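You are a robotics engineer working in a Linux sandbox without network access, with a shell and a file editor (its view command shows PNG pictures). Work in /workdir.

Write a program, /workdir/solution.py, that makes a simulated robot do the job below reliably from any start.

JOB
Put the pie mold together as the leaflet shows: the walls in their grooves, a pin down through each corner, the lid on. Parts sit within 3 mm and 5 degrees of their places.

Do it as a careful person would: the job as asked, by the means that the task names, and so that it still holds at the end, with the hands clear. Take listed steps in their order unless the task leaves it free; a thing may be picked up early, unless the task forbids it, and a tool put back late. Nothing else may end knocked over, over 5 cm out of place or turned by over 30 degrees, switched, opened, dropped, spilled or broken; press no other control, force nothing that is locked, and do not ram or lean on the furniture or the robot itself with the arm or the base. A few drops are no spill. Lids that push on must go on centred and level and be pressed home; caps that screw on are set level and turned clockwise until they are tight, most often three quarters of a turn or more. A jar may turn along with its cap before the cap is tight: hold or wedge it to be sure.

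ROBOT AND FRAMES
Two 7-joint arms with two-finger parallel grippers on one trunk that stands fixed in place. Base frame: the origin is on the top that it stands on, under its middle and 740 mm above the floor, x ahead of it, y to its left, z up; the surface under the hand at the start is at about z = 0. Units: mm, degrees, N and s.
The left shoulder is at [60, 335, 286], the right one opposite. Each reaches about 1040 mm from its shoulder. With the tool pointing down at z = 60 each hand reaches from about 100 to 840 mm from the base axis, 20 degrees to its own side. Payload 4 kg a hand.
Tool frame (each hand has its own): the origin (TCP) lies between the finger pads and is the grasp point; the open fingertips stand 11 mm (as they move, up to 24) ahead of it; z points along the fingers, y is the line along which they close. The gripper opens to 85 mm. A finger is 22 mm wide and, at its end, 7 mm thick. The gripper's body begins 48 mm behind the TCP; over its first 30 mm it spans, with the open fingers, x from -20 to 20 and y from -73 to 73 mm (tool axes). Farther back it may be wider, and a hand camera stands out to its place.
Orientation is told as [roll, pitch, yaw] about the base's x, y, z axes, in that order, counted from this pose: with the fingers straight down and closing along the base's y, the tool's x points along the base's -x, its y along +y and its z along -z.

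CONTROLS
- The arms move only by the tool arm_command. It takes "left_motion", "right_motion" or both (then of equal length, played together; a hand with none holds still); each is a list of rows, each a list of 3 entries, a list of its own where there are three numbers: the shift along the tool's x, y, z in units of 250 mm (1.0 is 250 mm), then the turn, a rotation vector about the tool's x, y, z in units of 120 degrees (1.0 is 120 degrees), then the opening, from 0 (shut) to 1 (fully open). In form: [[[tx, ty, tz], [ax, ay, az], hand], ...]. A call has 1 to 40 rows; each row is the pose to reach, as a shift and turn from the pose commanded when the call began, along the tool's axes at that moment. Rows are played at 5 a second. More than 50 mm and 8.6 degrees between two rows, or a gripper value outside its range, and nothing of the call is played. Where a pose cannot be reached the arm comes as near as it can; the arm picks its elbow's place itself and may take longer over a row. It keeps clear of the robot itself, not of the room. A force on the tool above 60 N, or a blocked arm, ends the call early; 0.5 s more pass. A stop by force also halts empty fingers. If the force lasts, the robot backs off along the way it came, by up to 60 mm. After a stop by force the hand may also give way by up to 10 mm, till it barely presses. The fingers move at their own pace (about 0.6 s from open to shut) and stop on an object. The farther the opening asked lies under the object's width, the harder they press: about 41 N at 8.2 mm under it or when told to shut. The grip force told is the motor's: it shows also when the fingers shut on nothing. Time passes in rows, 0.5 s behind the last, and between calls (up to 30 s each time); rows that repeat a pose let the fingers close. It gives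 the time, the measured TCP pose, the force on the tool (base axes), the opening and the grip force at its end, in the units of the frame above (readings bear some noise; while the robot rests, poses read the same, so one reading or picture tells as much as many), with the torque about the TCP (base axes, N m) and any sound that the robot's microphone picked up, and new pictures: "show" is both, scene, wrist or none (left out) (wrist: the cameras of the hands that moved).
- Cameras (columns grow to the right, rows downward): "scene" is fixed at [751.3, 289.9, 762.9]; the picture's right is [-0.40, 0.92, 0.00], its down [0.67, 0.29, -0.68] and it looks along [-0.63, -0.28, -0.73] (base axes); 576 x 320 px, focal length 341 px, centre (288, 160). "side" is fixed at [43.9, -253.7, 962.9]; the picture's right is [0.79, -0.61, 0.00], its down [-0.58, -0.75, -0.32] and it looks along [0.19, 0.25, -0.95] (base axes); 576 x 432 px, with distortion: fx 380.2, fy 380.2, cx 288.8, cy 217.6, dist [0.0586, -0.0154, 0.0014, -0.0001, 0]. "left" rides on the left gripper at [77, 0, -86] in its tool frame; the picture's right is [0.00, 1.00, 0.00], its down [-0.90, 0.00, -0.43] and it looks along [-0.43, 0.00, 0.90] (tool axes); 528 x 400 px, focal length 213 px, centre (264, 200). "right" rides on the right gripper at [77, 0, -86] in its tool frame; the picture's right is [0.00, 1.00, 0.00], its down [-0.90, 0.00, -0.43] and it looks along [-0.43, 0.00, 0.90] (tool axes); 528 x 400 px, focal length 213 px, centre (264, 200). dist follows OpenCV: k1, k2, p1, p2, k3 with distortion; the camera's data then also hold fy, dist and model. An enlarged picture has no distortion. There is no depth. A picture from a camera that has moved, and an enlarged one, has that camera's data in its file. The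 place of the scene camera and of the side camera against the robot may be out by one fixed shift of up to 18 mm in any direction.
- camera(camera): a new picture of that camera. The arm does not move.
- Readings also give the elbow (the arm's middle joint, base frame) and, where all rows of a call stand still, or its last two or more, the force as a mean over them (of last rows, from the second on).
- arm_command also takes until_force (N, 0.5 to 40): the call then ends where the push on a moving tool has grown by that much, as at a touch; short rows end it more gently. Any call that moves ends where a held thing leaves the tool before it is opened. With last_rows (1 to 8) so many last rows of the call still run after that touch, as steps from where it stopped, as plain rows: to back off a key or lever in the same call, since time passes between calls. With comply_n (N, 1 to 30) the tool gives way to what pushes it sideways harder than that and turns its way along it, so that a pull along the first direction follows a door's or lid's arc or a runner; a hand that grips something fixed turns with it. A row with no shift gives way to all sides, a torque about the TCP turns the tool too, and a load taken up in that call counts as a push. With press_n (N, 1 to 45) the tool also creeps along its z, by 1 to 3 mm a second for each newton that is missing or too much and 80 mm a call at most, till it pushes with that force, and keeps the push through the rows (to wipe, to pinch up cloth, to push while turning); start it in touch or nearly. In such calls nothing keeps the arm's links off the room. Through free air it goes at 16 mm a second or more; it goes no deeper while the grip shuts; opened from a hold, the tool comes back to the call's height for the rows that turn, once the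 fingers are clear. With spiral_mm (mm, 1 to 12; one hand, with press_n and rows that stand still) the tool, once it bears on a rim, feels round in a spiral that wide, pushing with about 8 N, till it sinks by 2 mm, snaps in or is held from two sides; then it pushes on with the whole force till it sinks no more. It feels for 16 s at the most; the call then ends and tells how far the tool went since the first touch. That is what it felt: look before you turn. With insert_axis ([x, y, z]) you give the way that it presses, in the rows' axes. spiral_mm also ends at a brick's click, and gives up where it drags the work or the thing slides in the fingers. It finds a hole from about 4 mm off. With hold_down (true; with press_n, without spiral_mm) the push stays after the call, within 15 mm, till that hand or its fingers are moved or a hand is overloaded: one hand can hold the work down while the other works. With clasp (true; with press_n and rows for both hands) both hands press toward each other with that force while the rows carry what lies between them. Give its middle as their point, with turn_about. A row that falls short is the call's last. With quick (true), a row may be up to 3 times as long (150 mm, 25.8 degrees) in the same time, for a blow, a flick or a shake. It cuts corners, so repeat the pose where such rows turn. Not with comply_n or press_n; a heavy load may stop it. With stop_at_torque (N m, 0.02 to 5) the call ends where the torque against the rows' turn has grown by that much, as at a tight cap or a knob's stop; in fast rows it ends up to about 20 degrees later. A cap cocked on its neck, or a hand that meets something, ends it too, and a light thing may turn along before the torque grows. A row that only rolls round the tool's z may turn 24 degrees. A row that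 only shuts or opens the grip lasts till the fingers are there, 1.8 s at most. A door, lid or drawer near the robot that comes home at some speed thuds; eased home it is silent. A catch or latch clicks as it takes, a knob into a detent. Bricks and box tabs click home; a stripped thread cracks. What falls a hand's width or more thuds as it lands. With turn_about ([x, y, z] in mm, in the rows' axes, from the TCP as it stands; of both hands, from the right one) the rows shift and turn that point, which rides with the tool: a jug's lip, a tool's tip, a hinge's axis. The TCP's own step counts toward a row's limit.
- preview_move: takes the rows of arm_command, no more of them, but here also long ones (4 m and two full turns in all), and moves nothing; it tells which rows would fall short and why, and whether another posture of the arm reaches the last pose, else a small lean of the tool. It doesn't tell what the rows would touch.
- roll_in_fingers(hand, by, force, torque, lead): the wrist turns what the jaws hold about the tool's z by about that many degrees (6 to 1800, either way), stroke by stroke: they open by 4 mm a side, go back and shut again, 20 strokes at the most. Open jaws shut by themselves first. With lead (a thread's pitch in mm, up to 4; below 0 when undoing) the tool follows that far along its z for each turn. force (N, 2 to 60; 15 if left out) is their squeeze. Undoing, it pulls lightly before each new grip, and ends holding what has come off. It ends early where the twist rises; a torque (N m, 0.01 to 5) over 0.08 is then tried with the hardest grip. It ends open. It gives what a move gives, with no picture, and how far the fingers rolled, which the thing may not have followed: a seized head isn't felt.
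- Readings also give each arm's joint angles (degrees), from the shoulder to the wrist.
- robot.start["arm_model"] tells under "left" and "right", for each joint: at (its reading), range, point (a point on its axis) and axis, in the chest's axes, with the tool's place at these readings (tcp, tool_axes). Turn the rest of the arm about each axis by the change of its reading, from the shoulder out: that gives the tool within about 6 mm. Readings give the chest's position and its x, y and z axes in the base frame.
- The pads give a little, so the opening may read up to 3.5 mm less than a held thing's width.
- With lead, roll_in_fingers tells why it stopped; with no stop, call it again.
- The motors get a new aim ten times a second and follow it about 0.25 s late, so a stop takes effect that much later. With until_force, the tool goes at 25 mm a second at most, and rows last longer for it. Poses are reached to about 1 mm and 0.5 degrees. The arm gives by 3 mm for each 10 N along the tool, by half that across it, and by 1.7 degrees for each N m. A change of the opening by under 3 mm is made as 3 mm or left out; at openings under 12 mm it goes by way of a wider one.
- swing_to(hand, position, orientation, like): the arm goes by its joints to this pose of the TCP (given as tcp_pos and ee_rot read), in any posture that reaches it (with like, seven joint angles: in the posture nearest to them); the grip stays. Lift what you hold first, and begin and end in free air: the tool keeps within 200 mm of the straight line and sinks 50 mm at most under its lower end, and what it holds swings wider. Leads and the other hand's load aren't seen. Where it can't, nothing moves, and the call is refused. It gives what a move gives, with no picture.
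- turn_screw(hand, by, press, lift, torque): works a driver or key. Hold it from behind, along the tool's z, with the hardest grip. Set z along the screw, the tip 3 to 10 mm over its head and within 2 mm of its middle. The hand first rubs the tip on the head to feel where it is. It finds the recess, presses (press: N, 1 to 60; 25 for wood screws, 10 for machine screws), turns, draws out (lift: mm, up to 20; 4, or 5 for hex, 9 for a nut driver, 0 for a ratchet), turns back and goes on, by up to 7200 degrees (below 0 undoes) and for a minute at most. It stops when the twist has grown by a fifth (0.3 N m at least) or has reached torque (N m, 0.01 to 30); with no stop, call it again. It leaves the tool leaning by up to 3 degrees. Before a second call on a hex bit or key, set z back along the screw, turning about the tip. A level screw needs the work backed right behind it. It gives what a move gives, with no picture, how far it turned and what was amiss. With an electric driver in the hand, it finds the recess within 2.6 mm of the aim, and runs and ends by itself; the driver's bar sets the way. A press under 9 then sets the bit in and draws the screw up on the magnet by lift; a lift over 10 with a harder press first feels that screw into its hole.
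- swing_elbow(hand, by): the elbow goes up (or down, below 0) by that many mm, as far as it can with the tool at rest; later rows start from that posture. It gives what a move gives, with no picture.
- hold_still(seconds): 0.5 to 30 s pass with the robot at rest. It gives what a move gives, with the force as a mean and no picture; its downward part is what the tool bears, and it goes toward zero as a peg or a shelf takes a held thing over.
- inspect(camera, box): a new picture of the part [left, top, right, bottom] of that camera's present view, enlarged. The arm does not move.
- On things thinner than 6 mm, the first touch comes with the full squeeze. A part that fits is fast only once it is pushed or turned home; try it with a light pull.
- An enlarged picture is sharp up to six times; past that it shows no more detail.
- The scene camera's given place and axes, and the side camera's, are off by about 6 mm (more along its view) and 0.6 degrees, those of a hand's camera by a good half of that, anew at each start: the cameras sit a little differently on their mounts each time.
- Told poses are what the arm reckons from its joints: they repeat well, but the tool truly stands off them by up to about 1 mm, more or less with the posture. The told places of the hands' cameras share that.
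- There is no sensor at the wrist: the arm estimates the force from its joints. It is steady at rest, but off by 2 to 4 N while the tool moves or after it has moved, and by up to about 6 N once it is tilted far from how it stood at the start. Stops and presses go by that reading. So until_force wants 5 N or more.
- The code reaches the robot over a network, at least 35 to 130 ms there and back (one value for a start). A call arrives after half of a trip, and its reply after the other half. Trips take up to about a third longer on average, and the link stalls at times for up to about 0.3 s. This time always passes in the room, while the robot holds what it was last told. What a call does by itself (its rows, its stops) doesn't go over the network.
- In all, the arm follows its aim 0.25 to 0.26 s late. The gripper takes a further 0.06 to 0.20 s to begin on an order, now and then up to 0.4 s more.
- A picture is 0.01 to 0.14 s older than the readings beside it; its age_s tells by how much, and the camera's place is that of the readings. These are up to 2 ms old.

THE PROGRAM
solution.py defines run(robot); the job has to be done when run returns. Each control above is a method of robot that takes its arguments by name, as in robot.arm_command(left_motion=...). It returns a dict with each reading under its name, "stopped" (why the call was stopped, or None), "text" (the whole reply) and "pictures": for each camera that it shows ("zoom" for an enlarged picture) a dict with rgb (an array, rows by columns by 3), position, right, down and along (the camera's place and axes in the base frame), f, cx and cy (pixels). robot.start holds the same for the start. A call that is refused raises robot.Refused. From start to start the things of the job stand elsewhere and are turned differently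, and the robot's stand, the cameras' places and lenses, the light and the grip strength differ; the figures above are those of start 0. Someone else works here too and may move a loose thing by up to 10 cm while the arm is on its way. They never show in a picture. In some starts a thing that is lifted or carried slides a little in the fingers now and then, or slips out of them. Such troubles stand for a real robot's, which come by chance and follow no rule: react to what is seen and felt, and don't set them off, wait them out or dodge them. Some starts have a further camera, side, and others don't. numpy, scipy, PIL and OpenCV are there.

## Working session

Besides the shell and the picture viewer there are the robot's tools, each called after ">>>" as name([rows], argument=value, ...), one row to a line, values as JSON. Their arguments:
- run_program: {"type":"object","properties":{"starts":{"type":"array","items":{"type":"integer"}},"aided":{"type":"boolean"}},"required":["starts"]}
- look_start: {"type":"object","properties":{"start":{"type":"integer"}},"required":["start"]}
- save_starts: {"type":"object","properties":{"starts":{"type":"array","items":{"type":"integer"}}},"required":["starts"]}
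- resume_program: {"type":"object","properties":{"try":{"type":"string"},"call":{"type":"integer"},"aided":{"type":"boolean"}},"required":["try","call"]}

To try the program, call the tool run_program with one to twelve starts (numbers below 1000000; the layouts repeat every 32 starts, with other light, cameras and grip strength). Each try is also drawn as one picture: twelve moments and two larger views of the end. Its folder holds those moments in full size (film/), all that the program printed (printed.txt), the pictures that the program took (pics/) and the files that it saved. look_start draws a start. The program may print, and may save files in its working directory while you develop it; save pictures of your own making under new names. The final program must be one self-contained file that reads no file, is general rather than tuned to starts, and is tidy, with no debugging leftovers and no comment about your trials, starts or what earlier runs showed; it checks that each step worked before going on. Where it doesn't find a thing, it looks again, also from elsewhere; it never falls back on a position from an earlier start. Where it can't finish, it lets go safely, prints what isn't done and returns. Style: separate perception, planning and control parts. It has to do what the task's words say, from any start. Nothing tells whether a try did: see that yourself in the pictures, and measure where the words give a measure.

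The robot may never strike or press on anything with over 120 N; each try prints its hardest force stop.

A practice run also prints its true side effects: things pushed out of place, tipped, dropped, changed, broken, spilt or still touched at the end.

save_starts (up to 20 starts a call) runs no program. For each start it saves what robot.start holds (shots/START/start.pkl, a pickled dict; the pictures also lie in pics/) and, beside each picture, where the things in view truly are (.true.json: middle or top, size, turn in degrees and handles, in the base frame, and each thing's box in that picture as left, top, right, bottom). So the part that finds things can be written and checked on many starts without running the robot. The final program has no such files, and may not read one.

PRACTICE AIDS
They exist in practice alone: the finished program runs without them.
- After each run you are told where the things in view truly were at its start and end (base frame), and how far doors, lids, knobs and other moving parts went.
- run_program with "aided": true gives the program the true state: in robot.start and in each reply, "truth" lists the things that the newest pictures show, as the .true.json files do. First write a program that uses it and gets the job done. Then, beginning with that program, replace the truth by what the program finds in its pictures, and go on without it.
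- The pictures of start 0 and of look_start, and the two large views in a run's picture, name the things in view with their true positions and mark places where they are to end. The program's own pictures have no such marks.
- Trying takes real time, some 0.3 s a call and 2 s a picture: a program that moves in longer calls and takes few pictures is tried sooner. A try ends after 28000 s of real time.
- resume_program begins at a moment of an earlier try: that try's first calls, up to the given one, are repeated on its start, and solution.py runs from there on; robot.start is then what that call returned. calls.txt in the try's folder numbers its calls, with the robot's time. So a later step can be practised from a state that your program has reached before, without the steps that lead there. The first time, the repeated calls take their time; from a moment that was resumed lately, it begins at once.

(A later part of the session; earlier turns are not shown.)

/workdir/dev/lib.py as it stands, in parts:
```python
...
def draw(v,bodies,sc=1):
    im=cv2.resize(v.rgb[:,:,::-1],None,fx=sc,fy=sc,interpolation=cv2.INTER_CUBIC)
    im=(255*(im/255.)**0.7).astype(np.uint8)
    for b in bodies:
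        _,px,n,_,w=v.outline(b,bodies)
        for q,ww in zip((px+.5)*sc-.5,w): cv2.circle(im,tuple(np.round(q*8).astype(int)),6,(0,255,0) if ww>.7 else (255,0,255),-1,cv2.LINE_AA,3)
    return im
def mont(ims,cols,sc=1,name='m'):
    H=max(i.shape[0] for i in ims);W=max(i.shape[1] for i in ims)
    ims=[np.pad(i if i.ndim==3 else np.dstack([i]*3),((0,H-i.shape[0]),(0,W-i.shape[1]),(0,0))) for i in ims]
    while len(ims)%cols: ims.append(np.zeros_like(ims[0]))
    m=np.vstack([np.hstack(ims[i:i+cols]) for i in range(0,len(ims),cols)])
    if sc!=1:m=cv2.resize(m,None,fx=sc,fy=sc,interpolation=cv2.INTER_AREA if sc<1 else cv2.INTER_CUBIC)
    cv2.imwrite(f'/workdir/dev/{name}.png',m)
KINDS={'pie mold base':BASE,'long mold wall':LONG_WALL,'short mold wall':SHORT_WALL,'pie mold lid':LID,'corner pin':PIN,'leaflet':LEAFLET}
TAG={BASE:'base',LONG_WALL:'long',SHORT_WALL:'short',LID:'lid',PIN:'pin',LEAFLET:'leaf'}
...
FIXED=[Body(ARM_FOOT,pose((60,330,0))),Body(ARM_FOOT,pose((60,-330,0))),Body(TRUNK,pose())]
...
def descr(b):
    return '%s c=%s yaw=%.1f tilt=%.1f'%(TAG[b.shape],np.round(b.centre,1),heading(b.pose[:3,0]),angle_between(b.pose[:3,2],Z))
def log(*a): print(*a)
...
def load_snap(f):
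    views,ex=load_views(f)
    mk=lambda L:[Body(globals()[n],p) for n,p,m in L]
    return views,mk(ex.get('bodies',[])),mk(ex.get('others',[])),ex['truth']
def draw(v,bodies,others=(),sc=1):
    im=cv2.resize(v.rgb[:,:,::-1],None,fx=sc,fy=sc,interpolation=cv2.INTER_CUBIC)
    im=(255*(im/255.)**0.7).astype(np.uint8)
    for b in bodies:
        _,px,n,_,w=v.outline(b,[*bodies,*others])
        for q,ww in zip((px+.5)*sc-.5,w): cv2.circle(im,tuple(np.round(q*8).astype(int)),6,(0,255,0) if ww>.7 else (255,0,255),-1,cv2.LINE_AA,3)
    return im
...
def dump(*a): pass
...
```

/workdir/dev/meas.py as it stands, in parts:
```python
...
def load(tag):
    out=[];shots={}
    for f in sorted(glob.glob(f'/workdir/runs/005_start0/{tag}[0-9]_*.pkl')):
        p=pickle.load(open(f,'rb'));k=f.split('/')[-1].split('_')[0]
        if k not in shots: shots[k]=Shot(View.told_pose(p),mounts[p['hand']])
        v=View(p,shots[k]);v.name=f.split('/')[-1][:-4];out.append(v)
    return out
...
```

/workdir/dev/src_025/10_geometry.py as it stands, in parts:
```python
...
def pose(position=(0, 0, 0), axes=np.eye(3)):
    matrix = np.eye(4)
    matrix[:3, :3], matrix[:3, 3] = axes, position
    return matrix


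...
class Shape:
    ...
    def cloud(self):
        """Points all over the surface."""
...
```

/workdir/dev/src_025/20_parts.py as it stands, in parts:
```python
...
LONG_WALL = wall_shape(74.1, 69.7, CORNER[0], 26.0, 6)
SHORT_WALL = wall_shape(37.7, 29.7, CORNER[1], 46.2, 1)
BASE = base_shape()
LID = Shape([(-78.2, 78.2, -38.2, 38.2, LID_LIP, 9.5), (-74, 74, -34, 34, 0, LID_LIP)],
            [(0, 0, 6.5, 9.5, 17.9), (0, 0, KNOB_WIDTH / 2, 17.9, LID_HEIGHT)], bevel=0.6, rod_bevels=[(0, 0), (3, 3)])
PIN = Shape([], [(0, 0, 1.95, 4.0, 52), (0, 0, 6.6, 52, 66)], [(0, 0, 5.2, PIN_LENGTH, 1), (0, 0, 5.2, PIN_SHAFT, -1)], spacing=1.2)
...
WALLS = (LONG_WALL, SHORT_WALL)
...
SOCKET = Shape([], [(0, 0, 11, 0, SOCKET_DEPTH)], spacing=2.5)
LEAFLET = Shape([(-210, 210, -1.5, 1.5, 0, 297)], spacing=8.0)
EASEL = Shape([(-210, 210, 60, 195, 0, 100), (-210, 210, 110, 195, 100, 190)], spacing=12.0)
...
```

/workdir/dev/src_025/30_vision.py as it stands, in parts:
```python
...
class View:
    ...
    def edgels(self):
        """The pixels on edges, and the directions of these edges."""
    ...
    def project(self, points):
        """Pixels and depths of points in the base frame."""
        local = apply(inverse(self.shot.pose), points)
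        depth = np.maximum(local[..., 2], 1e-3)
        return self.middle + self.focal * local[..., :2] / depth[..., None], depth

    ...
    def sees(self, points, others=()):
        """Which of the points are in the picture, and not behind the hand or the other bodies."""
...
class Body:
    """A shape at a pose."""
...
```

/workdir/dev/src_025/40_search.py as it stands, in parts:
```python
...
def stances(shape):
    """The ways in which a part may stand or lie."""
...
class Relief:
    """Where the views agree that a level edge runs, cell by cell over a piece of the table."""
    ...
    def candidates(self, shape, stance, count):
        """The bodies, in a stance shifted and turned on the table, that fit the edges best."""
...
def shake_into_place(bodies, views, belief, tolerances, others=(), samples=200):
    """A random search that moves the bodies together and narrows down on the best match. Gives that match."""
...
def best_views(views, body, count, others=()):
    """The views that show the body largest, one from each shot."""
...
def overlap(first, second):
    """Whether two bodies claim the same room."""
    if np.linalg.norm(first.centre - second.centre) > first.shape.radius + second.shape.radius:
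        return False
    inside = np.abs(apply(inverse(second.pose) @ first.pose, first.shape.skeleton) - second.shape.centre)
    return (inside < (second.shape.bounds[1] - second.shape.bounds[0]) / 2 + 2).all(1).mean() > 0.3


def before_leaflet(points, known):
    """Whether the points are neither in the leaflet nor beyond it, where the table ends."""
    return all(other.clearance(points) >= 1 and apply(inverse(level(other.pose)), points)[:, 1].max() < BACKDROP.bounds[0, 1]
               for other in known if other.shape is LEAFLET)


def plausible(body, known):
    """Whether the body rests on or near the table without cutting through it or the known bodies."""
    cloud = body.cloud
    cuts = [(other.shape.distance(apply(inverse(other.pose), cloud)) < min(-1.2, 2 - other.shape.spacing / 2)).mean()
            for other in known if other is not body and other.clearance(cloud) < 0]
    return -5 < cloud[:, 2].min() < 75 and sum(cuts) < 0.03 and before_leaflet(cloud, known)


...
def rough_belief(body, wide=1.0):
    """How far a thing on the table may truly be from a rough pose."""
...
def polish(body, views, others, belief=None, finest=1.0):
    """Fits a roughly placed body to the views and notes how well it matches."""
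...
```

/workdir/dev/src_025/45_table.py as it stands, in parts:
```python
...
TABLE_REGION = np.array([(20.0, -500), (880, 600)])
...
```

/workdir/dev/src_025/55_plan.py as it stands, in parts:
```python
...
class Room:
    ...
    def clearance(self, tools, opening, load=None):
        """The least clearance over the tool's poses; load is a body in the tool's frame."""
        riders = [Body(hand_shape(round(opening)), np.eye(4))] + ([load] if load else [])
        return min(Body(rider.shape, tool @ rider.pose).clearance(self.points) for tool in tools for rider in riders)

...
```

```bash
cd /workdir; for s in 64 65 66 68 69 70 79; do echo == $s; grep -E "DROP|SETBACK" runs/026_start$s/log.txt | sed -E 's/ +/ /g' | cut -c1-110; tail -1 runs/026_start$s/printed.txt | cut -c1-150; done
```

```text
== 64
 147 54 DROP long left [295.6 297.9 170.2]
 148 54 SETBACK the left arm was stopped: the held thing left the tool
 398 114 DROP short left [204.5 -3. 169.8]
 399 114 SETBACK the left arm was stopped: the held thing left the tool
 488 144 DROP short right [223.2 44.8 170. ]
 489 144 SETBACK the right arm was stopped: the held thing left the tool
 781 290 DROP long right [277.4 75.2 167.5]
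 782 290 SETBACK the right arm was stopped: the held thing left the tool
1034 390 DROP long left [ 165.9 -129.9 170.4]
1035 390 SETBACK the left arm was stopped: the held thing left the tool
not in place: short wall, short wall, corner pin, corner pin, corner pin, corner pin, lid
== 65
 86 41 DROP long left [278.5 395.6 171.4]
 87 41 SETBACK the left arm was stopped: the held thing left the tool
 305 99 DROP short left [213.3 7. 170.5]
 306 99 SETBACK the left arm was stopped: the held thing left the tool
 395 128 DROP short left [196.5 16.4 169.4]
 396 128 SETBACK the left arm was stopped: the held thing left the tool
 504 164 DROP short right [226.1 35.8 171.5]
 505 164 SETBACK the right arm was stopped: the held thing left the tool
 617 226 DROP short left [214.1 -68.9 67.2]
 618 226 SETBACK the left arm was stopped: the held thing left the tool
 847 332 SETBACK no short wall is in reach
 910 357 SETBACK no short wall is in reach
 997 396 SETBACK no short wall is in reach
1084 429 SETBACK no short wall is in reach
1171 462 SETBACK no short wall is in reach
1245 483 SETBACK a short wall is not where it seemed
1332 521 SETBACK no short wall is in reach
1419 557 SETBACK no short wall is in reach
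1506 596 SETBACK no short wall is in reach
1593 631 SETBACK no short wall is in reach
not in place: short wall, corner pin, corner pin, corner pin, corner pin, lid
== 66
 300 84 DROP short left [ 260.9 -248.8 128.1]
 301 84 SETBACK the left arm was stopped: the held thing left the tool
 387 112 DROP short left [ 272.3 -213.9 128.9]
 388 112 SETBACK the left arm was stopped: the held thing left the tool
 801 287 DROP lid right [ 343.7 -119.7 145.6]
 802 287 SETBACK the right arm was stopped: the held thing left the tool
 887 308 DROP lid left [269.7 93.8 149.2]
 888 308 SETBACK the left arm was stopped: the held thing left the tool
 961 326 SETBACK a lid is not where it seemed
1056 361 SETBACK a lid is not where it seemed
1143 387 SETBACK no lid is in reach
1228 402 SETBACK the fingers missed a lid
1324 432 SETBACK no lid is in reach
1411 462 SETBACK no lid is in reach
1496 478 SETBACK a lid has moved
1581 494 SETBACK the fingers missed a lid
not in place: lid
== 68
 395 137 DROP pin left [275.6 -3.9 195.7]
 396 137 SETBACK the left arm was stopped: the held thing left the tool
 677 338 SETBACK a short wall slipped out of the fingers
 765 385 DROP short left [152.8 -6.1 168.3]
 766 385 SETBACK the left arm was stopped: the held thing left the tool
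 851 412 DROP short left [340.5 -12.7 213.9]
 852 412 SETBACK the left arm was stopped: the held thing left the tool
not in place: short wall, corner pin, corner pin, corner pin, corner pin, lid
== 69
 245 65 DROP short left [ 260.5 -194.9 169.5]
 246 65 SETBACK the left arm was stopped: the held thing left the tool
 568 182 DROP pin left [194.5 37.3 181.3]
 569 182 SETBACK the left arm was stopped: the held thing left the tool
 790 228 DROP lid right [205.9 119.4 149.7]
 791 228 SETBACK the right arm was stopped: the held thing left the tool
 867 248 SETBACK a lid is not where it seemed
 946 286 SETBACK no lid is in reach
1025 325 SETBACK no lid is in reach
1104 359 SETBACK no lid is in reach
1183 387 SETBACK no lid is in reach
1262 414 SETBACK no lid is in reach
1341 440 SETBACK no lid is in reach
1420 470 SETBACK no lid is in reach
1511 501 SETBACK a lid is not where it seemed
not in place: lid
== 70
 314 82 DROP short left [254. 97.9 170.5]
 315 82 SETBACK the left arm was stopped: the held thing left the tool
 467 160 DROP short right [307. 65.9 194.3]
 468 160 SETBACK the right arm was stopped: the held thing left the tool
 575 234 SETBACK a short wall slipped out of the fingers
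 678 265 DROP short left [ 130.9 -104. 124.1]
 679 265 SETBACK the left arm was stopped: the held thing left the tool
 903 317 SETBACK a part of the mold has gone from its place
1013 396 DROP short left [155.8 -69.5 170.3]
1014 396 SETBACK the left arm was stopped: the held thing left the tool
1093 424 DROP long left [324.5 20.6 140.8]
1094 424 SETBACK the left arm was stopped: the held thing left the tool
not in place: long wall, long wall, short wall, short wall, corner pin, corner pin, corner pin, corner pin, lid
== 79
 83 43 SETBACK a long wall slipped out of the fingers
 517 196 DROP pin right [268.7 55.6 199. ]
 518 196 SETBACK the right arm was stopped: the held thing left the tool
 785 264 DROP pin right [173.5 273.3 180.9]
 786 264 SETBACK the right arm was stopped: the held thing left the tool
 873 285 DROP lid left [252.8 32.6 145.7]
 874 285 SETBACK the left arm was stopped: the held thing left the tool
 963 306 DROP lid left [211.5 135.1 150.7]
 964 306 SETBACK the left arm was stopped: the held thing left the tool
1040 327 SETBACK a lid is not where it seemed
1127 362 SETBACK a lid is not where it seemed
1202 377 SETBACK a lid is not where it seemed
1280 404 SETBACK no lid is in reach
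1358 430 SETBACK no lid is in reach
1437 460 SETBACK no lid is in reach
1515 490 SETBACK no lid is in reach
1593 519 SETBACK no lid is in reach
1671 550 SETBACK no lid is in reach
not in place: lid
```

```bash
cd /workdir; cat > /tmp/a.py <<'E'
exec(open('/workdir/dev/lib.py').read())
views,bodies,_,T=load_snap('runs/026_start65/073_survey.pkl')
print(len(views))
for b in bodies:
    if b.shape in TAG: print(descr(b))
for t in T: print(t['name'],np.round(t['centre']),t['yaw'],t['tilt'])
c=np.array([322,236,13.])
b=Body(SHORT_WALL,pose(c-SHORT_WALL.centre))
ims=[]
for v in best_views(views,b,6):
    px,d=v.project(c);r=int(90*v.focal/d)
    im=np.pad(v.rgb,((r,r),(r,r),(0,0)))
    x,y=px.round().astype(int);im=im[y:y+2*r,x:x+2*r]
    im=cv2.resize(im,(300,300),interpolation=cv2.INTER_CUBIC)
    s=np.log(im.astype(np.float32)+14);ch=s[...,0]-s[...,2]
    ims.append(np.vstack([(255*(im[...,::-1]/255.)**.7).astype(np.uint8),np.dstack([np.clip(128+ch*200,0,255).astype(np.uint8)]*3)]))
mont(ims,6,0.9)
E
python /tmp/a.py
```

```text
30
leaf c=[473.2  75.2 134. ] yaw=-83.2 tilt=31.0
base c=[185.9 135.5   3.8] yaw=104.1 tilt=0.3
long c=[146.1 126.1  36.7] yaw=103.9 tilt=0.6
long c=[225.1 146.1  35.9] yaw=-75.9 tilt=0.5
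short c=[205.   57.6  36.3] yaw=-165.6 tilt=0.7
lid c=[301.7 -75.4  24.5] yaw=98.9 tilt=0.2
pin c=[240.4 291.4  42.1] yaw=-0.2 tilt=1.7
pin c=[226.8 -25.4  42.2] yaw=0.0 tilt=3.8
pin c=[176.4 290.1  42. ] yaw=-0.1 tilt=1.4
pin c=[168.7 -25.8  47.7] yaw=-0.1 tilt=7.9
long mold wall [311. 279.  41.] -110.0 0
long mold wall [310. 279.  73.] -110.0 0
long mold wall [158. 129. 134.] -76.0 2
long mold wall [305. 449.  41.] -12.0 0
long mold wall [305. 449.  73.] -12.0 0
long mold wall [265. 333. 143.] -107.0 0
long mold wall [233. 212. 142.] 156.0 1
long mold wall [214. 143. 132.] 105.0 1
short mold wall [ 226. -236.   33.] -10.0 0
short mold wall [ 225. -236.   65.] -10.0 0
short mold wall [  88. -198.   33.] 60.0 0
short mold wall [  87. -197.   65.] 60.0 0
short mold wall [ 165. -106.   17.] -15.0 96
short mold wall [ 165. -105.   49.] -15.0 96
short mold wall [339. -27. 210.] 0.0 44
short mold wall [227. -67.  32.] -14.0 76
short mold wall [227. -67.  63.] -14.0 76
short mold wall [315.  87. 121.] 78.0 88
short mold wall [330. 109. 118.] 90.0 90
short mold wall [331. 110.   8.] 90.0 94
short mold wall [331. 110.  40.] 90.0 94
short mold wall [340.  20. 216.] 0.0 44
short mold wall [210.  42. 132.] 14.0 0
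cherry cookie [800.  89. 119.] -78.0 0
chocolate cookie [894. 186. 119.] -99.0 0
chip cookie [807.   0. 119.] -83.0 0
chocolate cookie [794. 179. 119.] -96.0 0
half sheet pan [950. 100. 273.] 4.0 0
cherry cookie [900.  96. 119.] -99.0 0
pie mold base [186. 136.   4.] -76.0 0
long mold wall [146. 126.  37.] -76.0 0
short mold wall [205.  58.  37.] 14.0 0
long mold wall [225. 146.  37.] 104.0 0
short mold wall [322. 236.  13.] -120.0 98
corner pin [176. 290.  42.] -90.0 2
corner pin [241. 291.  42.] -90.0 2
corner pin [162. -27.  42.] -90.0 2
corner pin [226. -26.  42.] -93.0 5
pie mold lid [302. -76.  24.] -81.0 0
mold parts board [245. -98.  17.] -90.0 0
leaflet [492.  76. 133.] -84.0 0
mold parts board [245. 360.  17.] -90.0 0
```

View /workdir/dev/m.png

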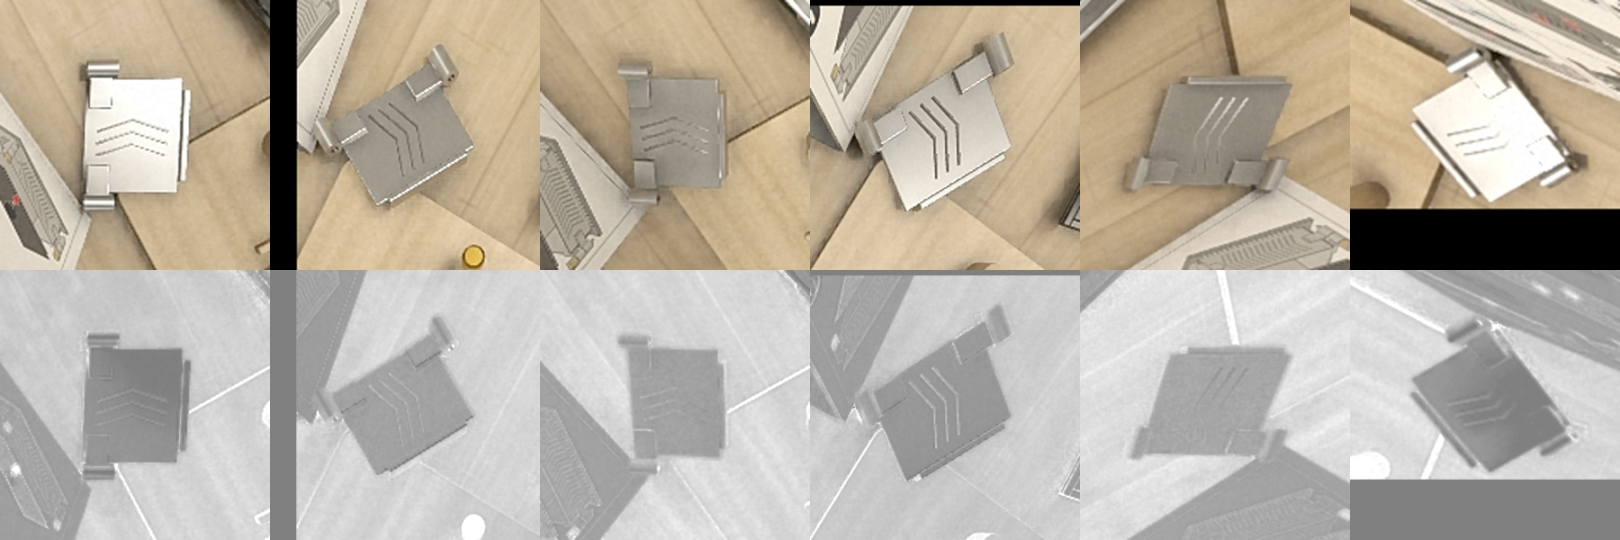

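```bash
cd /workdir; cat > /tmp/a.py <<'E'
exec(open('/workdir/dev/lib.py').read())
views,bodies,_,T=load_snap('runs/026_start65/073_survey.pkl')
known=bodies+FIXED
shape=SHORT_WALL
relief=Relief(views,TABLE_REGION,known)
c=np.array([322,236,13.])
for st in stances(shape):
    for b in relief.candidates(shape,st,4):
        ov=[o for o in known if overlap(b,o)]
        if np.linalg.norm(b.centre-c)<30:
            m=shake_into_place([b], best_views(views, b, 4, known), rough_belief(b), (3, 2), known, 120)
            polish(b,views,known)
            print(descr(b),'%.2f %.2f'%(m,b.match),[TAG.get(o.shape) for o in ov],plausible(b,known),before_leaflet(b.cloud,known),[round(o.clearance(b.cloud),1) for o in known if o.shape in (LEAFLET,EASEL)])
E
python /tmp/a.py
```

```text
short c=[322.6 236.2  12.5] yaw=60.1 tilt=97.9 0.61 0.52 [] False False [np.float64(-0.5), 30.0]
short c=[323.  236.2  11.8] yaw=-120.2 tilt=94.6 0.38 0.29 [] True True [np.float64(6.4), 30.0]
short c=[322.6 236.2  12.5] yaw=60.1 tilt=97.9 0.61 0.52 [] False False [np.float64(-0.4), 30.0]
short c=[323.  236.2  12.1] yaw=-120.2 tilt=94.7 0.34 0.29 [] True True [np.float64(6.6), 30.0]
short c=[323.6 236.3   6.3] yaw=-119.5 tilt=85.4 0.60 0.46 [] False False [np.float64(-1.4), 30.0]
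short c=[323.9 236.1   1.7] yaw=59.3 tilt=77.9 0.41 0.35 [] False True [np.float64(5.8), 30.0]
short c=[323.6 236.3   6.3] yaw=-119.3 tilt=85.0 0.60 0.47 [] False False [np.float64(-1.3), 30.0]
short c=[322.9 236.5   2.2] yaw=59.1 tilt=74.1 0.39 0.36 [] False True [np.float64(7.4), 30.0]
short c=[322.3 227.6  13.2] yaw=-40.7 tilt=64.9 0.26 0.18 [] False True [np.float64(12.2), 30.0]
```

```bash
cd /workdir; ls shots | wc -l; cat > /tmp/a.py <<'E'
exec(open('/workdir/dev/lib.py').read())
ims=[]
for n in range(32):
    s=pickle.load(open(f'shots/{n}/start.pkl','rb'))
    ims.append(cv2.resize(s['pictures']['scene']['rgb'][...,::-1],(240,134),interpolation=cv2.INTER_AREA))
mont(ims,6)
E
python /tmp/a.py
```

```text
32
```

View /workdir/dev/m.png

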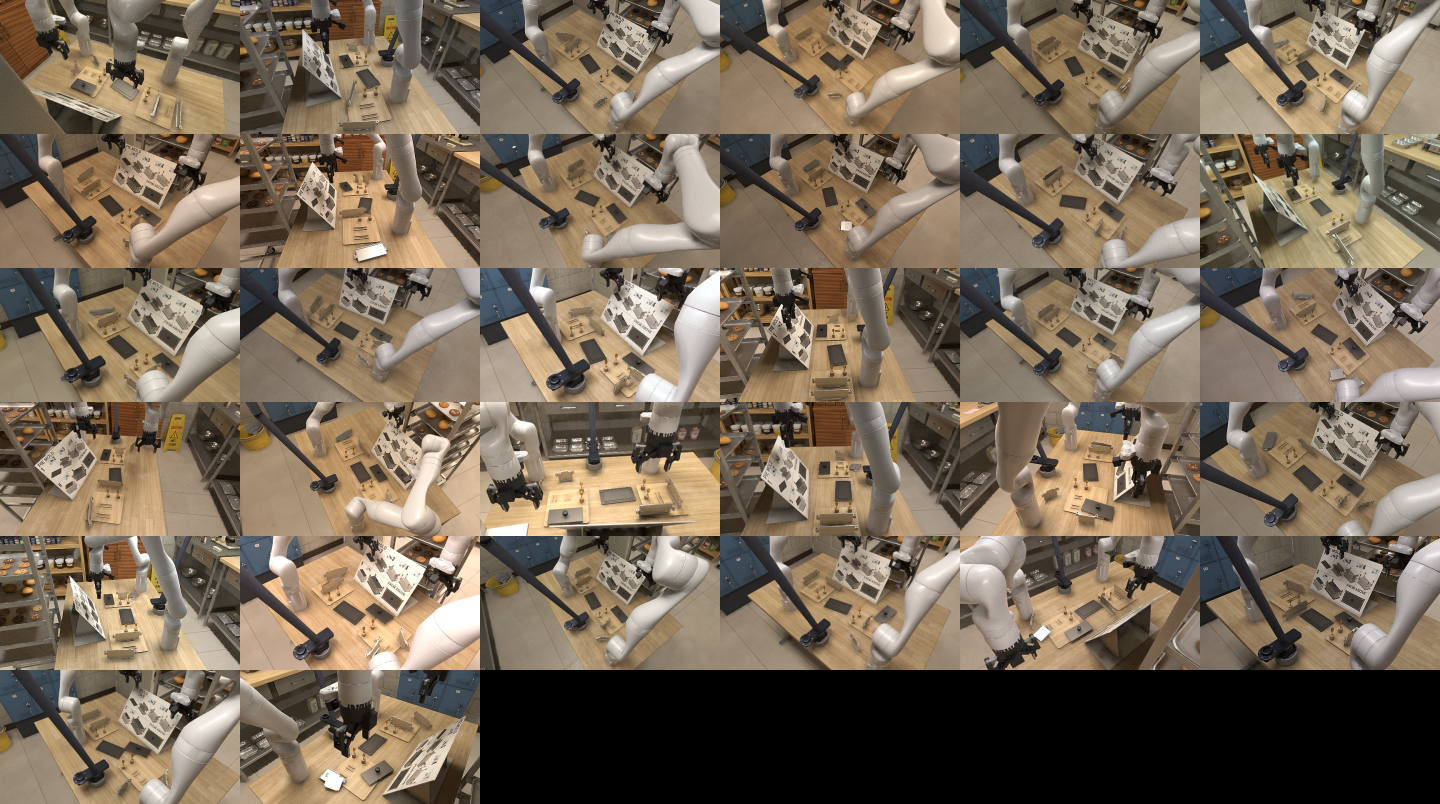

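```bash
cd /workdir; cat > dev/bench.py <<'E'
exec(open('/workdir/dev/lib.py').read())
COUNT={BASE:1,LONG_WALL:2,SHORT_WALL:2,LID:1,PIN:4}
def fresh(T): return {s:[t for t in T if KINDS.get(t['name']) is s][-n:] for s,n in COUNT.items()}
def cases():
    out=[];seen=set()
    for f in sorted(glob.glob('/workdir/runs/02[1-9]_*/*_survey.pkl')+glob.glob('/workdir/runs/03*/*_survey.pkl')):
        ex=pickle.load(open(f,'rb'))['extra'];F=fresh(ex['truth'])
        if not ex['truth']: continue
        key=(f.split('/')[3],tuple(sorted(tuple(np.round(np.array(t['centre'])/10).astype(int)) for s in F for t in F[s])))
        if key in seen: continue
        seen.add(key);out.append((f,F,ex))
    return out
if __name__=='__main__':
    seen=set()
    C=cases();print(len(C));pickle.dump([c[0] for c in C],open('/workdir/dev/cases.pkl','wb'))
    for f,F,ex in C:
        B=[Body(globals()[n],p) for n,p,m in ex['bodies']]
        for s in F:
            for t in F[s]:
                c=np.array(t['centre']);k=(f.split('/')[3],s,tuple(np.round(c/10)))
                if k in seen: continue
                seen.add(k)
                d=min([np.linalg.norm(b.centre-c) for b in B if b.shape is s],default=999)
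                odd=t['tilt']>7 and not (s in WALLS and 78<t['tilt']<100 and c[2]<9)
                if (odd and '/00' not in f[-16:]) or d>7: print(f[14:-11],TAG[s],c.round(),t['tilt'],'base d=%.0f'%np.linalg.norm(c[:2]-F[BASE][0]['centre'][:2]),'MISS %.0f'%d if d>7 else '')
E
python dev/bench.py
```

```text
132
021_start3/004 lid [513. 226. 301.] 14 base d=288 MISS 999
023_start14/001 pin [161. -29.  42.] 2 base d=155 MISS 65
023_start15/001 pin [161. -29.  42.] 2 base d=174 MISS 65
023_start31/001 short [ 200. -251.   11.] 93 base d=327 MISS 40
023_start31/014 long [457. 333. 654.] 34 base d=342 MISS 654
023_start31/045 short [ 207. -210.   11.] 78 base d=285 
023_start9/028 short [439. 330. 671.] 34 base d=318 MISS 749
024_start47/001 long [245. 354.  41.] 0 base d=219 MISS 9
024_start47/001 pin [161. -29.  42.] 2 base d=174 MISS 11
024_start48/001 long [295. 369.  41.] 0 base d=300 MISS 8
024_start50/027 long [429.  80. 127.] 13 base d=57 MISS 103
024_start52/001 long [295. 369.  41.] 0 base d=272 MISS 7
024_start53/001 pin [161. -79.  42.] 2 base d=159 MISS 65
025_start51/001 long [307. 408.  12.] 96 base d=397 MISS 239
025_start57/041 long [187.  81.  10.] 90 base d=67 
025_start58/001 long [245. 354.  41.] 0 base d=219 MISS 8
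025_start62/001 long [246. 496.  33.] 0 base d=364 MISS 10
026_start64/037 long [248.  93.  21.] 80 base d=9 
026_start64/037 long [324.  75.  11.] 80 base d=69 
026_start64/037 short [231. -15.  13.] 88 base d=109 
026_start64/037 short [296.  58.  22.] 82 base d=51 MISS 99
026_start64/050 long [240.  94.  29.] 93 base d=17 
026_start64/050 short [270.  54.  16.] 94 base d=40 
026_start65/001 pin [161. -29.  42.] 2 base d=167 MISS 11
026_start65/020 short [216. -61.  32.] 62 base d=199 
026_start65/024 short [ 165. -106.   17.] 96 base d=243 
026_start65/030 short [322. 236.  13.] 98 base d=169 MISS 217
026_start65/035 short [227. -68.  31.] 76 base d=208 
026_start66/072 lid [269.  95.  59.] 29 base d=1 MISS 246
026_start68/037 short [234.  11.  36.] 12 base d=87 
026_start68/037 pin [267. -27.  12.] 85 base d=118 
026_start68/059 short [330. -25.  11.] 74 base d=132 
026_start69/001 long [235. 511.  12.] 96 base d=391 MISS 9
026_start69/001 pin [161. -29.  42.] 2 base d=156 MISS 11
026_start69/063 lid [204. 119.  79.] 0 base d=2 MISS 203
026_start70/028 long [196.  87.  11.] 80 base d=69 MISS 36
026_start70/028 long [332.  65.  11.] 80 base d=69 MISS 36
026_start70/028 short [267. 105.  19.] 78 base d=29 
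026_start70/037 long [194.  87.  10.] 90 base d=71 MISS 37
026_start70/037 short [272. 188.  16.] 94 base d=112 
026_start70/068 short [171. -68.  22.] 90 base d=171 
026_start70/071 long [322.  64.  10.] 90 base d=59 
026_start71/014 long [259. 475.  10.] 90 base d=396 
026_start71/022 long [275. 466.  10.] 90 base d=388 
026_start74/012 long [306.  80.  13.] 83 base d=53 
026_start74/015 long [312.  97.  14.] 90 base d=62 
026_start74/018 long [320.  95.  14.] 90 base d=69 
026_start74/021 long [346. -12.  15.] 82 base d=130 
026_start74/024 long [340.  -9.  14.] 90 base d=124 
026_start74/054 short [ 200. -137.   13.] 86 base d=223 
026_start76/001 long [340. 466.   8.] 94 base d=381 MISS 172
026_start78/067 lid [272. -12.  32.] 15 base d=157 
026_start79/001 long [245. 419.  41.] 0 base d=284 MISS 9
026_start79/001 pin [161. -29.  42.] 2 base d=174 MISS 12
026_start79/040 pin [278.  44.   7.] 90 base d=114 
026_start79/070 lid [213. 128.  63.] 32 base d=9 MISS 196
```

```bash
cd /workdir; cat > /tmp/a.py <<'E'
exec(open('/workdir/dev/bench.py').read().split("if __name__")[0])
fs=pickle.load(open('dev/cases.pkl','rb'))[::5]
rng=np.random.default_rng(0)
def warm(v):
    s=np.log(cv2.GaussianBlur(v.rgb.astype(np.float32),(0,0),0.8)+14);w=s[...,0]-s[...,2];return w,np.percentile(w[::4,::4],70)
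for f in fs:
    views,B,_,T=load_snap(f);F=fresh(T);W={}
    def vals(b):
        out=[]
        for v in best_views(views,b,6,B):
            if v not in W: W[v]=warm(v)
            p=b.cloud[::7];p=p[v.sees(p,[o for o in B if o is not b])]
            x,y=v.project(p)[0].round().astype(int).T
            out+=list(W[v][1]-W[v][0][y,x])
        return np.array(out)
    s=''
    for b in B:
        if b.shape in (BASE,LID,*WALLS) and min(np.linalg.norm(b.centre-t['centre']) for t in F[b.shape])<7:
            s+=' %s %.2f/%.2f'%(TAG[b.shape][:2],*np.percentile(vals(b),[25,50]))
    ph=[]
    while len(ph)<6:
        b=Body(LID,pose((rng.uniform(150,380),rng.uniform(-300,500),0)))
        if all(o.clearance(b.cloud)>20 for o in B if o.shape is not SOCKET): ph.append(np.percentile(vals(b),75))
        elif rng.random()<.01: ph.append(0)
    print(f[14:-11],'wood %.2f..%.2f'%(min(w[1] for w in W.values()),max(w[1] for w in W.values())),s,'| ph75',np.round(max(ph),2))
E
python /tmp/a.py
```

```text
021_start12/001 wood 0.41..0.52  ba 0.24/0.26 li 0.23/0.25 lo -0.01/0.07 lo 0.12/0.20 sh -0.00/0.09 sh -0.00/0.09 | ph75 0.02
021_start4/001 wood 0.33..0.53  ba 0.24/0.26 li 0.19/0.23 lo 0.03/0.15 lo 0.02/0.13 sh -0.01/0.05 sh 0.01/0.08 | ph75 0.06
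021_start7/036 wood 0.41..0.50  ba 0.22/0.25 lo 0.00/0.24 lo 0.23/0.28 sh 0.21/0.25 sh -0.00/0.25 li 0.20/0.23 | ph75 0.05
023_start18/001 wood 0.34..0.53  ba 0.24/0.26 li 0.23/0.25 lo 0.09/0.19 lo 0.03/0.12 sh -0.00/0.06 sh -0.02/0.07 | ph75 0.22
023_start28/001 wood 0.14..0.47  ba 0.22/0.24 li 0.20/0.23 lo 0.06/0.21 lo -0.05/0.07 sh 0.20/0.24 sh 0.01/0.04 | ph75 0.08
023_start31/023 wood 0.23..0.50  ba 0.23/0.25 lo 0.07/0.25 li 0.18/0.22 lo -0.01/0.08 sh 0.17/0.20 | ph75 0.11
024_start33/001 wood 0.35..0.42  ba 0.24/0.25 li 0.23/0.25 lo 0.05/0.13 lo 0.00/0.07 sh -0.04/0.02 sh -0.02/0.11 | ph75 0.03
024_start47/001 wood 0.46..0.52  ba 0.24/0.25 li 0.24/0.25 lo -0.00/0.12 sh -0.00/0.10 sh -0.00/0.07 | ph75 0.06
024_start50/019 wood 0.25..0.48  ba 0.20/0.25 lo 0.15/0.24 li 0.25/0.27 lo 0.14/0.26 sh -0.00/0.10 sh -0.00/0.04 | ph75 0.22
024_start56/001 wood 0.43..0.47  ba 0.25/0.27 li 0.23/0.26 lo 0.11/0.22 lo 0.02/0.10 sh -0.00/0.13 sh 0.24/0.27 | ph75 0.04
025_start53/001 wood 0.48..0.55  ba 0.23/0.25 li 0.24/0.26 lo -0.02/0.07 lo 0.02/0.15 sh 0.29/0.31 sh -0.04/0.01 | ph75 0.05
025_start56/026 wood 0.43..0.47  ba 0.23/0.27 lo 0.24/0.28 lo 0.16/0.29 sh 0.14/0.25 li 0.23/0.26 sh 0.23/0.25 | ph75 0.04
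025_start58/011 wood 0.45..0.54  ba 0.24/0.26 lo 0.22/0.27 li 0.24/0.26 lo 0.03/0.19 sh -0.03/0.01 sh -0.01/0.07 | ph75 0.03
025_start59/001 wood 0.29..0.52  ba 0.25/0.26 li 0.24/0.26 lo 0.02/0.09 lo 0.13/0.21 sh -0.03/0.04 sh -0.01/0.07 | ph75 0.03
026_start64/011 wood 0.21..0.45  ba 0.24/0.26 lo 0.16/0.27 li 0.08/0.22 lo 0.01/0.10 sh -0.02/0.10 sh -0.00/0.06 | ph75 0.05
026_start65/001 wood 0.38..0.46  ba 0.23/0.24 li 0.23/0.25 lo 0.03/0.12 lo 0.00/0.07 sh -0.06/0.03 sh -0.02/0.10 | ph75 0.03
026_start65/035 wood 0.38..0.46  ba 0.20/0.24 lo 0.20/0.25 lo 0.02/0.25 li 0.22/0.25 sh 0.25/0.27 | ph75 0.04
026_start66/072 wood 0.55..0.60  ba 0.23/0.26 lo 0.13/0.24 lo 0.22/0.30 sh 0.20/0.26 sh 0.00/0.24 | ph75 0.06
026_start68/051 wood 0.37..0.55  ba 0.22/0.25 lo 0.22/0.29 lo 0.18/0.28 sh 0.05/0.21 li 0.18/0.23 sh -0.01/0.08 | ph75 0.04
026_start69/046 wood 0.38..0.49  ba 0.20/0.23 lo 0.23/0.27 lo 0.09/0.27 sh -0.03/0.20 sh 0.20/0.24 li 0.22/0.23 | ph75 0.02
026_start70/043 wood 0.30..0.49  ba 0.21/0.25 sh 0.22/0.27 li 0.21/0.23 sh 0.32/0.40 | ph75 0.04
026_start71/014 wood 0.47..0.56  ba 0.25/0.27 lo 0.16/0.28 li 0.20/0.23 lo 0.20/0.27 sh 0.01/0.06 sh -0.00/0.04 | ph75 0.03
026_start74/008 wood 0.35..0.45  ba 0.23/0.25 li 0.22/0.23 lo 0.22/0.29 lo 0.00/0.12 sh 0.01/0.11 sh -0.02/0.05 | ph75 0.03
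026_start74/024 wood 0.34..0.45  ba 0.23/0.25 li 0.21/0.23 lo 0.20/0.26 lo 0.03/0.15 sh 0.01/0.12 sh -0.02/0.05 | ph75 0.05
026_start76/025 wood 0.37..0.49  ba 0.21/0.23 lo 0.21/0.28 li 0.22/0.24 lo 0.15/0.25 sh -0.01/0.07 sh -0.01/0.09 | ph75 0.05
026_start78/067 wood 0.40..0.49  ba 0.22/0.26 lo 0.06/0.28 lo 0.25/0.28 sh 0.22/0.27 sh 0.02/0.27 li 0.25/0.25 | ph75 0.04
026_start79/066 wood 0.38..0.46  ba 0.19/0.23 lo 0.12/0.26 lo 0.29/0.35 sh 0.04/0.23 sh 0.06/0.21 li 0.23/0.26 | ph75 0.03
```

```bash
cd /workdir; cat > /tmp/a.py <<'E'
exec(open('/workdir/dev/lib.py').read())
ims=[]
for f,shape,c in (('025_start51/001',LONG_WALL,(307,408,12)),('026_start76/001',LONG_WALL,(340,466,8)),('023_start31/001',SHORT_WALL,(200,-251,11)),('026_start64/037',SHORT_WALL,(296,58,22))):
    views,bodies,_,T=load_snap('runs/%s_survey.pkl'%f);c=np.array(c,float)
    print(f,[descr(b)+' %.2f'%m for b,(n,p,m) in zip(bodies,pickle.load(open('runs/%s_survey.pkl'%f,'rb'))['extra']['bodies']) if b.shape is shape])
    known=[b for b in bodies if b.shape not in WALLS or (shape is SHORT_WALL and b.shape is LONG_WALL)]+FIXED
    relief=Relief(views,TABLE_REGION,known)
    for k,st in enumerate(stances(shape)):
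        for i,b in enumerate(relief.candidates(shape,st,6)):
            ov=[o for o in known if overlap(b,o)]
            if np.linalg.norm(b.centre-c)<15:
                m=shake_into_place([b], best_views(views, b, 4, known), rough_belief(b), (3, 2), known, 120)
                polish(b,views,known)
                print('  ',k,i,descr(b),'%.2f %.2f'%(m,b.match),[TAG.get(o.shape) for o in ov],plausible(b,known))
    b=Body(shape,pose(c-shape.centre))
    for v in best_views(views,b,4):
        px,d=v.project(c);r=int(110*v.focal/d)
        im=np.pad(v.rgb,((r,r),(r,r),(0,0)));e=np.zeros(v.rgb.shape[:2],np.uint8);p=v.edgels[0].astype(int);e[p[:,1],p[:,0]]=255;e=np.pad(e,r)
        x,y=px.round().astype(int);im=im[y:y+2*r,x:x+2*r];e=e[y:y+2*r,x:x+2*r]
        ims+=[(255*(cv2.resize(im,(200,200),interpolation=cv2.INTER_AREA)[...,::-1]/255.)**.7).astype(np.uint8),cv2.resize(e,(200,200),interpolation=cv2.INTER_AREA)]
mont(ims,8)
E
python /tmp/a.py
```

```text
025_start51/001 ['long c=[377.5 181.2  41.1] yaw=-87.6 tilt=0.1 0.50']
   2 0 long c=[306.1 409.4   7. ] yaw=-160.9 tilt=92.1 0.47 0.42 [] False
   2 2 long c=[305.9 410.1  10.3] yaw=20.3 tilt=77.7 0.36 0.32 [] False
   3 0 long c=[306.3 409.4   7.3] yaw=-161.0 tilt=92.2 0.46 0.42 [] False
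   3 4 long c=[306.2 409.6  11.4] yaw=19.1 tilt=77.9 0.33 0.34 [] False
   4 0 long c=[306.  408.6   1. ] yaw=18.9 tilt=93.2 0.45 0.40 [] False
   4 2 long c=[306.5 407.7   2.7] yaw=-160.7 tilt=78.0 0.40 0.40 [] False
   5 0 long c=[305.9 408.7   0.4] yaw=18.9 tilt=92.0 0.39 0.41 [] False
   5 4 long c=[306.5 407.5   3. ] yaw=-160.9 tilt=77.9 0.34 0.40 [] False
026_start76/001 ['long c=[294.9 303.3  40.9] yaw=180.0 tilt=0.4 0.47']
   2 0 long c=[341.3 466.1   3.9] yaw=160.0 tilt=91.1 0.46 0.41 [] False
   2 4 long c=[341.  466.    6.5] yaw=-19.6 tilt=79.7 0.34 0.32 [] False
   3 0 long c=[341.3 466.    4. ] yaw=160.0 tilt=91.1 0.45 0.41 [] False
   4 4 long c=[341.1 465.6  -4.2] yaw=-19.7 tilt=91.1 0.43 0.39 [] False
   5 4 long c=[341.7 467.    5.4] yaw=-19.7 tilt=72.5 0.42 0.33 [] False
023_start31/001 ['short c=[ 237.5 -265.    13.9] yaw=19.7 tilt=68.0 0.50', 'short c=[739.4 -64.2   8.5] yaw=91.9 tilt=75.8 0.35']
   3 3 short c=[ 199.4 -251.9   17.8] yaw=6.7 tilt=92.8 0.30 0.25 [] True
   4 2 short c=[ 199.5 -251.6    9.4] yaw=-173.3 tilt=91.8 0.34 0.33 [] True
   5 1 short c=[ 199.5 -251.6    9.6] yaw=-173.3 tilt=91.6 0.34 0.33 [] True
   5 3 short c=[ 199.4 -250.5   12.1] yaw=5.9 tilt=82.5 0.34 0.26 [] True
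026_start64/037 ['short c=[230.4 -15.2  13.4] yaw=168.3 tilt=87.4 0.54']
   3 4 short c=[296.4  57.9  21.9] yaw=76.8 tilt=79.5 0.50 0.47 ['long'] True
   5 3 short c=[296.7  58.1  19.6] yaw=-101.1 tilt=83.5 0.54 0.38 ['long'] True
```

View /workdir/dev/m.png

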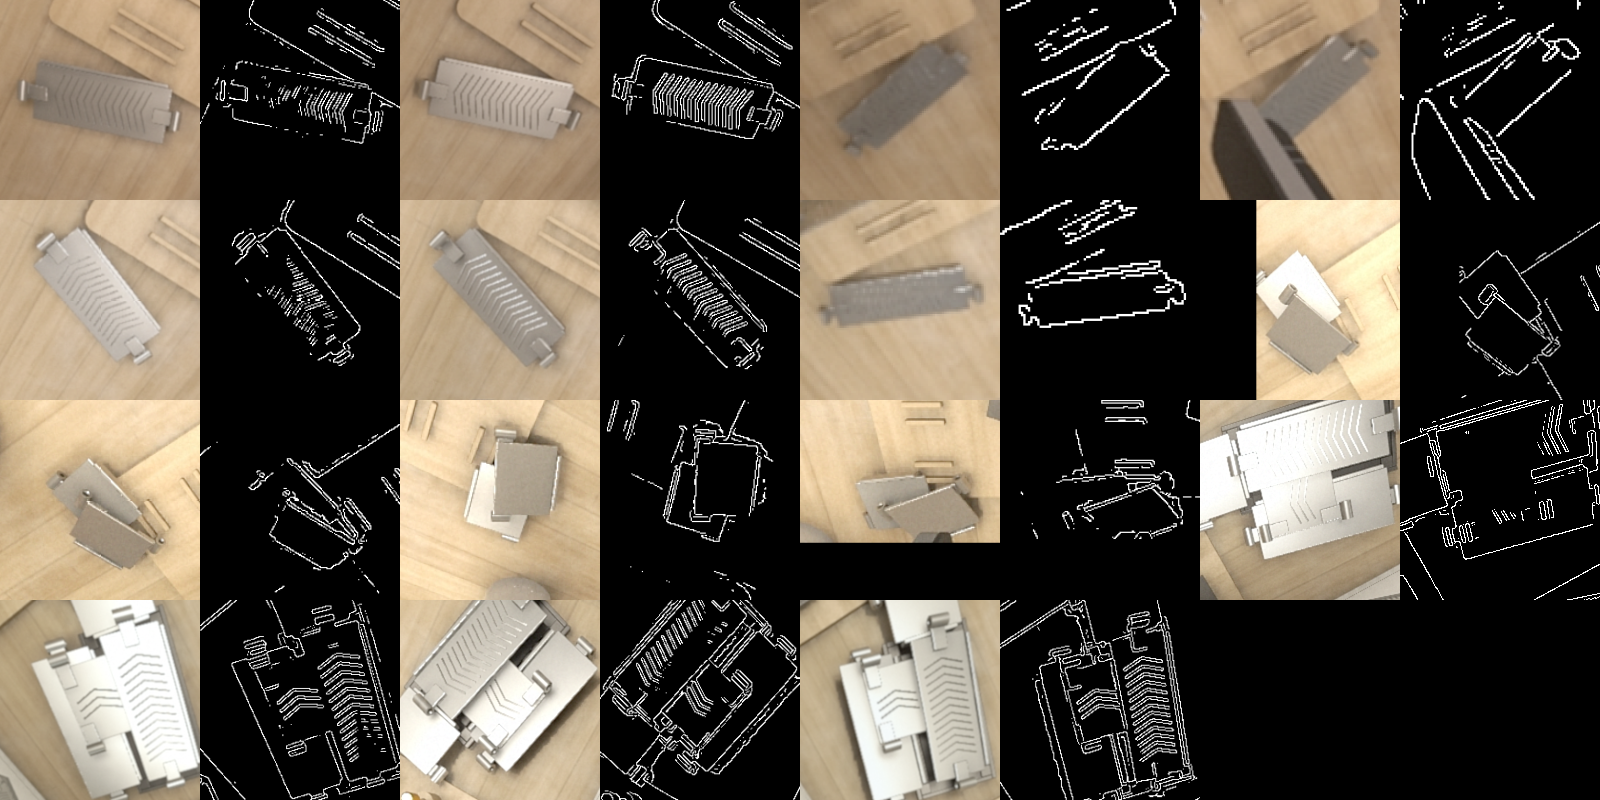

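```bash
cd /workdir; cat > /tmp/a.py <<'E'
exec(open('/workdir/dev/lib.py').read())
ims=[]
for f in ('026_start66/097_inspect','026_start79/095_inspect'):
    views,bodies,_,T=load_snap('runs/%s.pkl'%f)
    for v in views: ims.append(draw(v,[])[20:380,40:490])
mont(ims,4,0.85)
E
python /tmp/a.py; tail -22 runs/026_start66/printed.txt | cut -c1-200 | head -5; ls runs/026_start66 | grep -vE "state|pkl"
```

```text
DROP short [ 261. -249.  128.]
setback: the left arm was stopped: the held thing left the tool
DROP short [ 272. -214.  129.]
setback: the left arm was stopped: the held thing left the tool
DROP lid [ 344. -120.  146.]
calls.txt
film
film.png
log.txt
pics
printed.txt
solution.py
```

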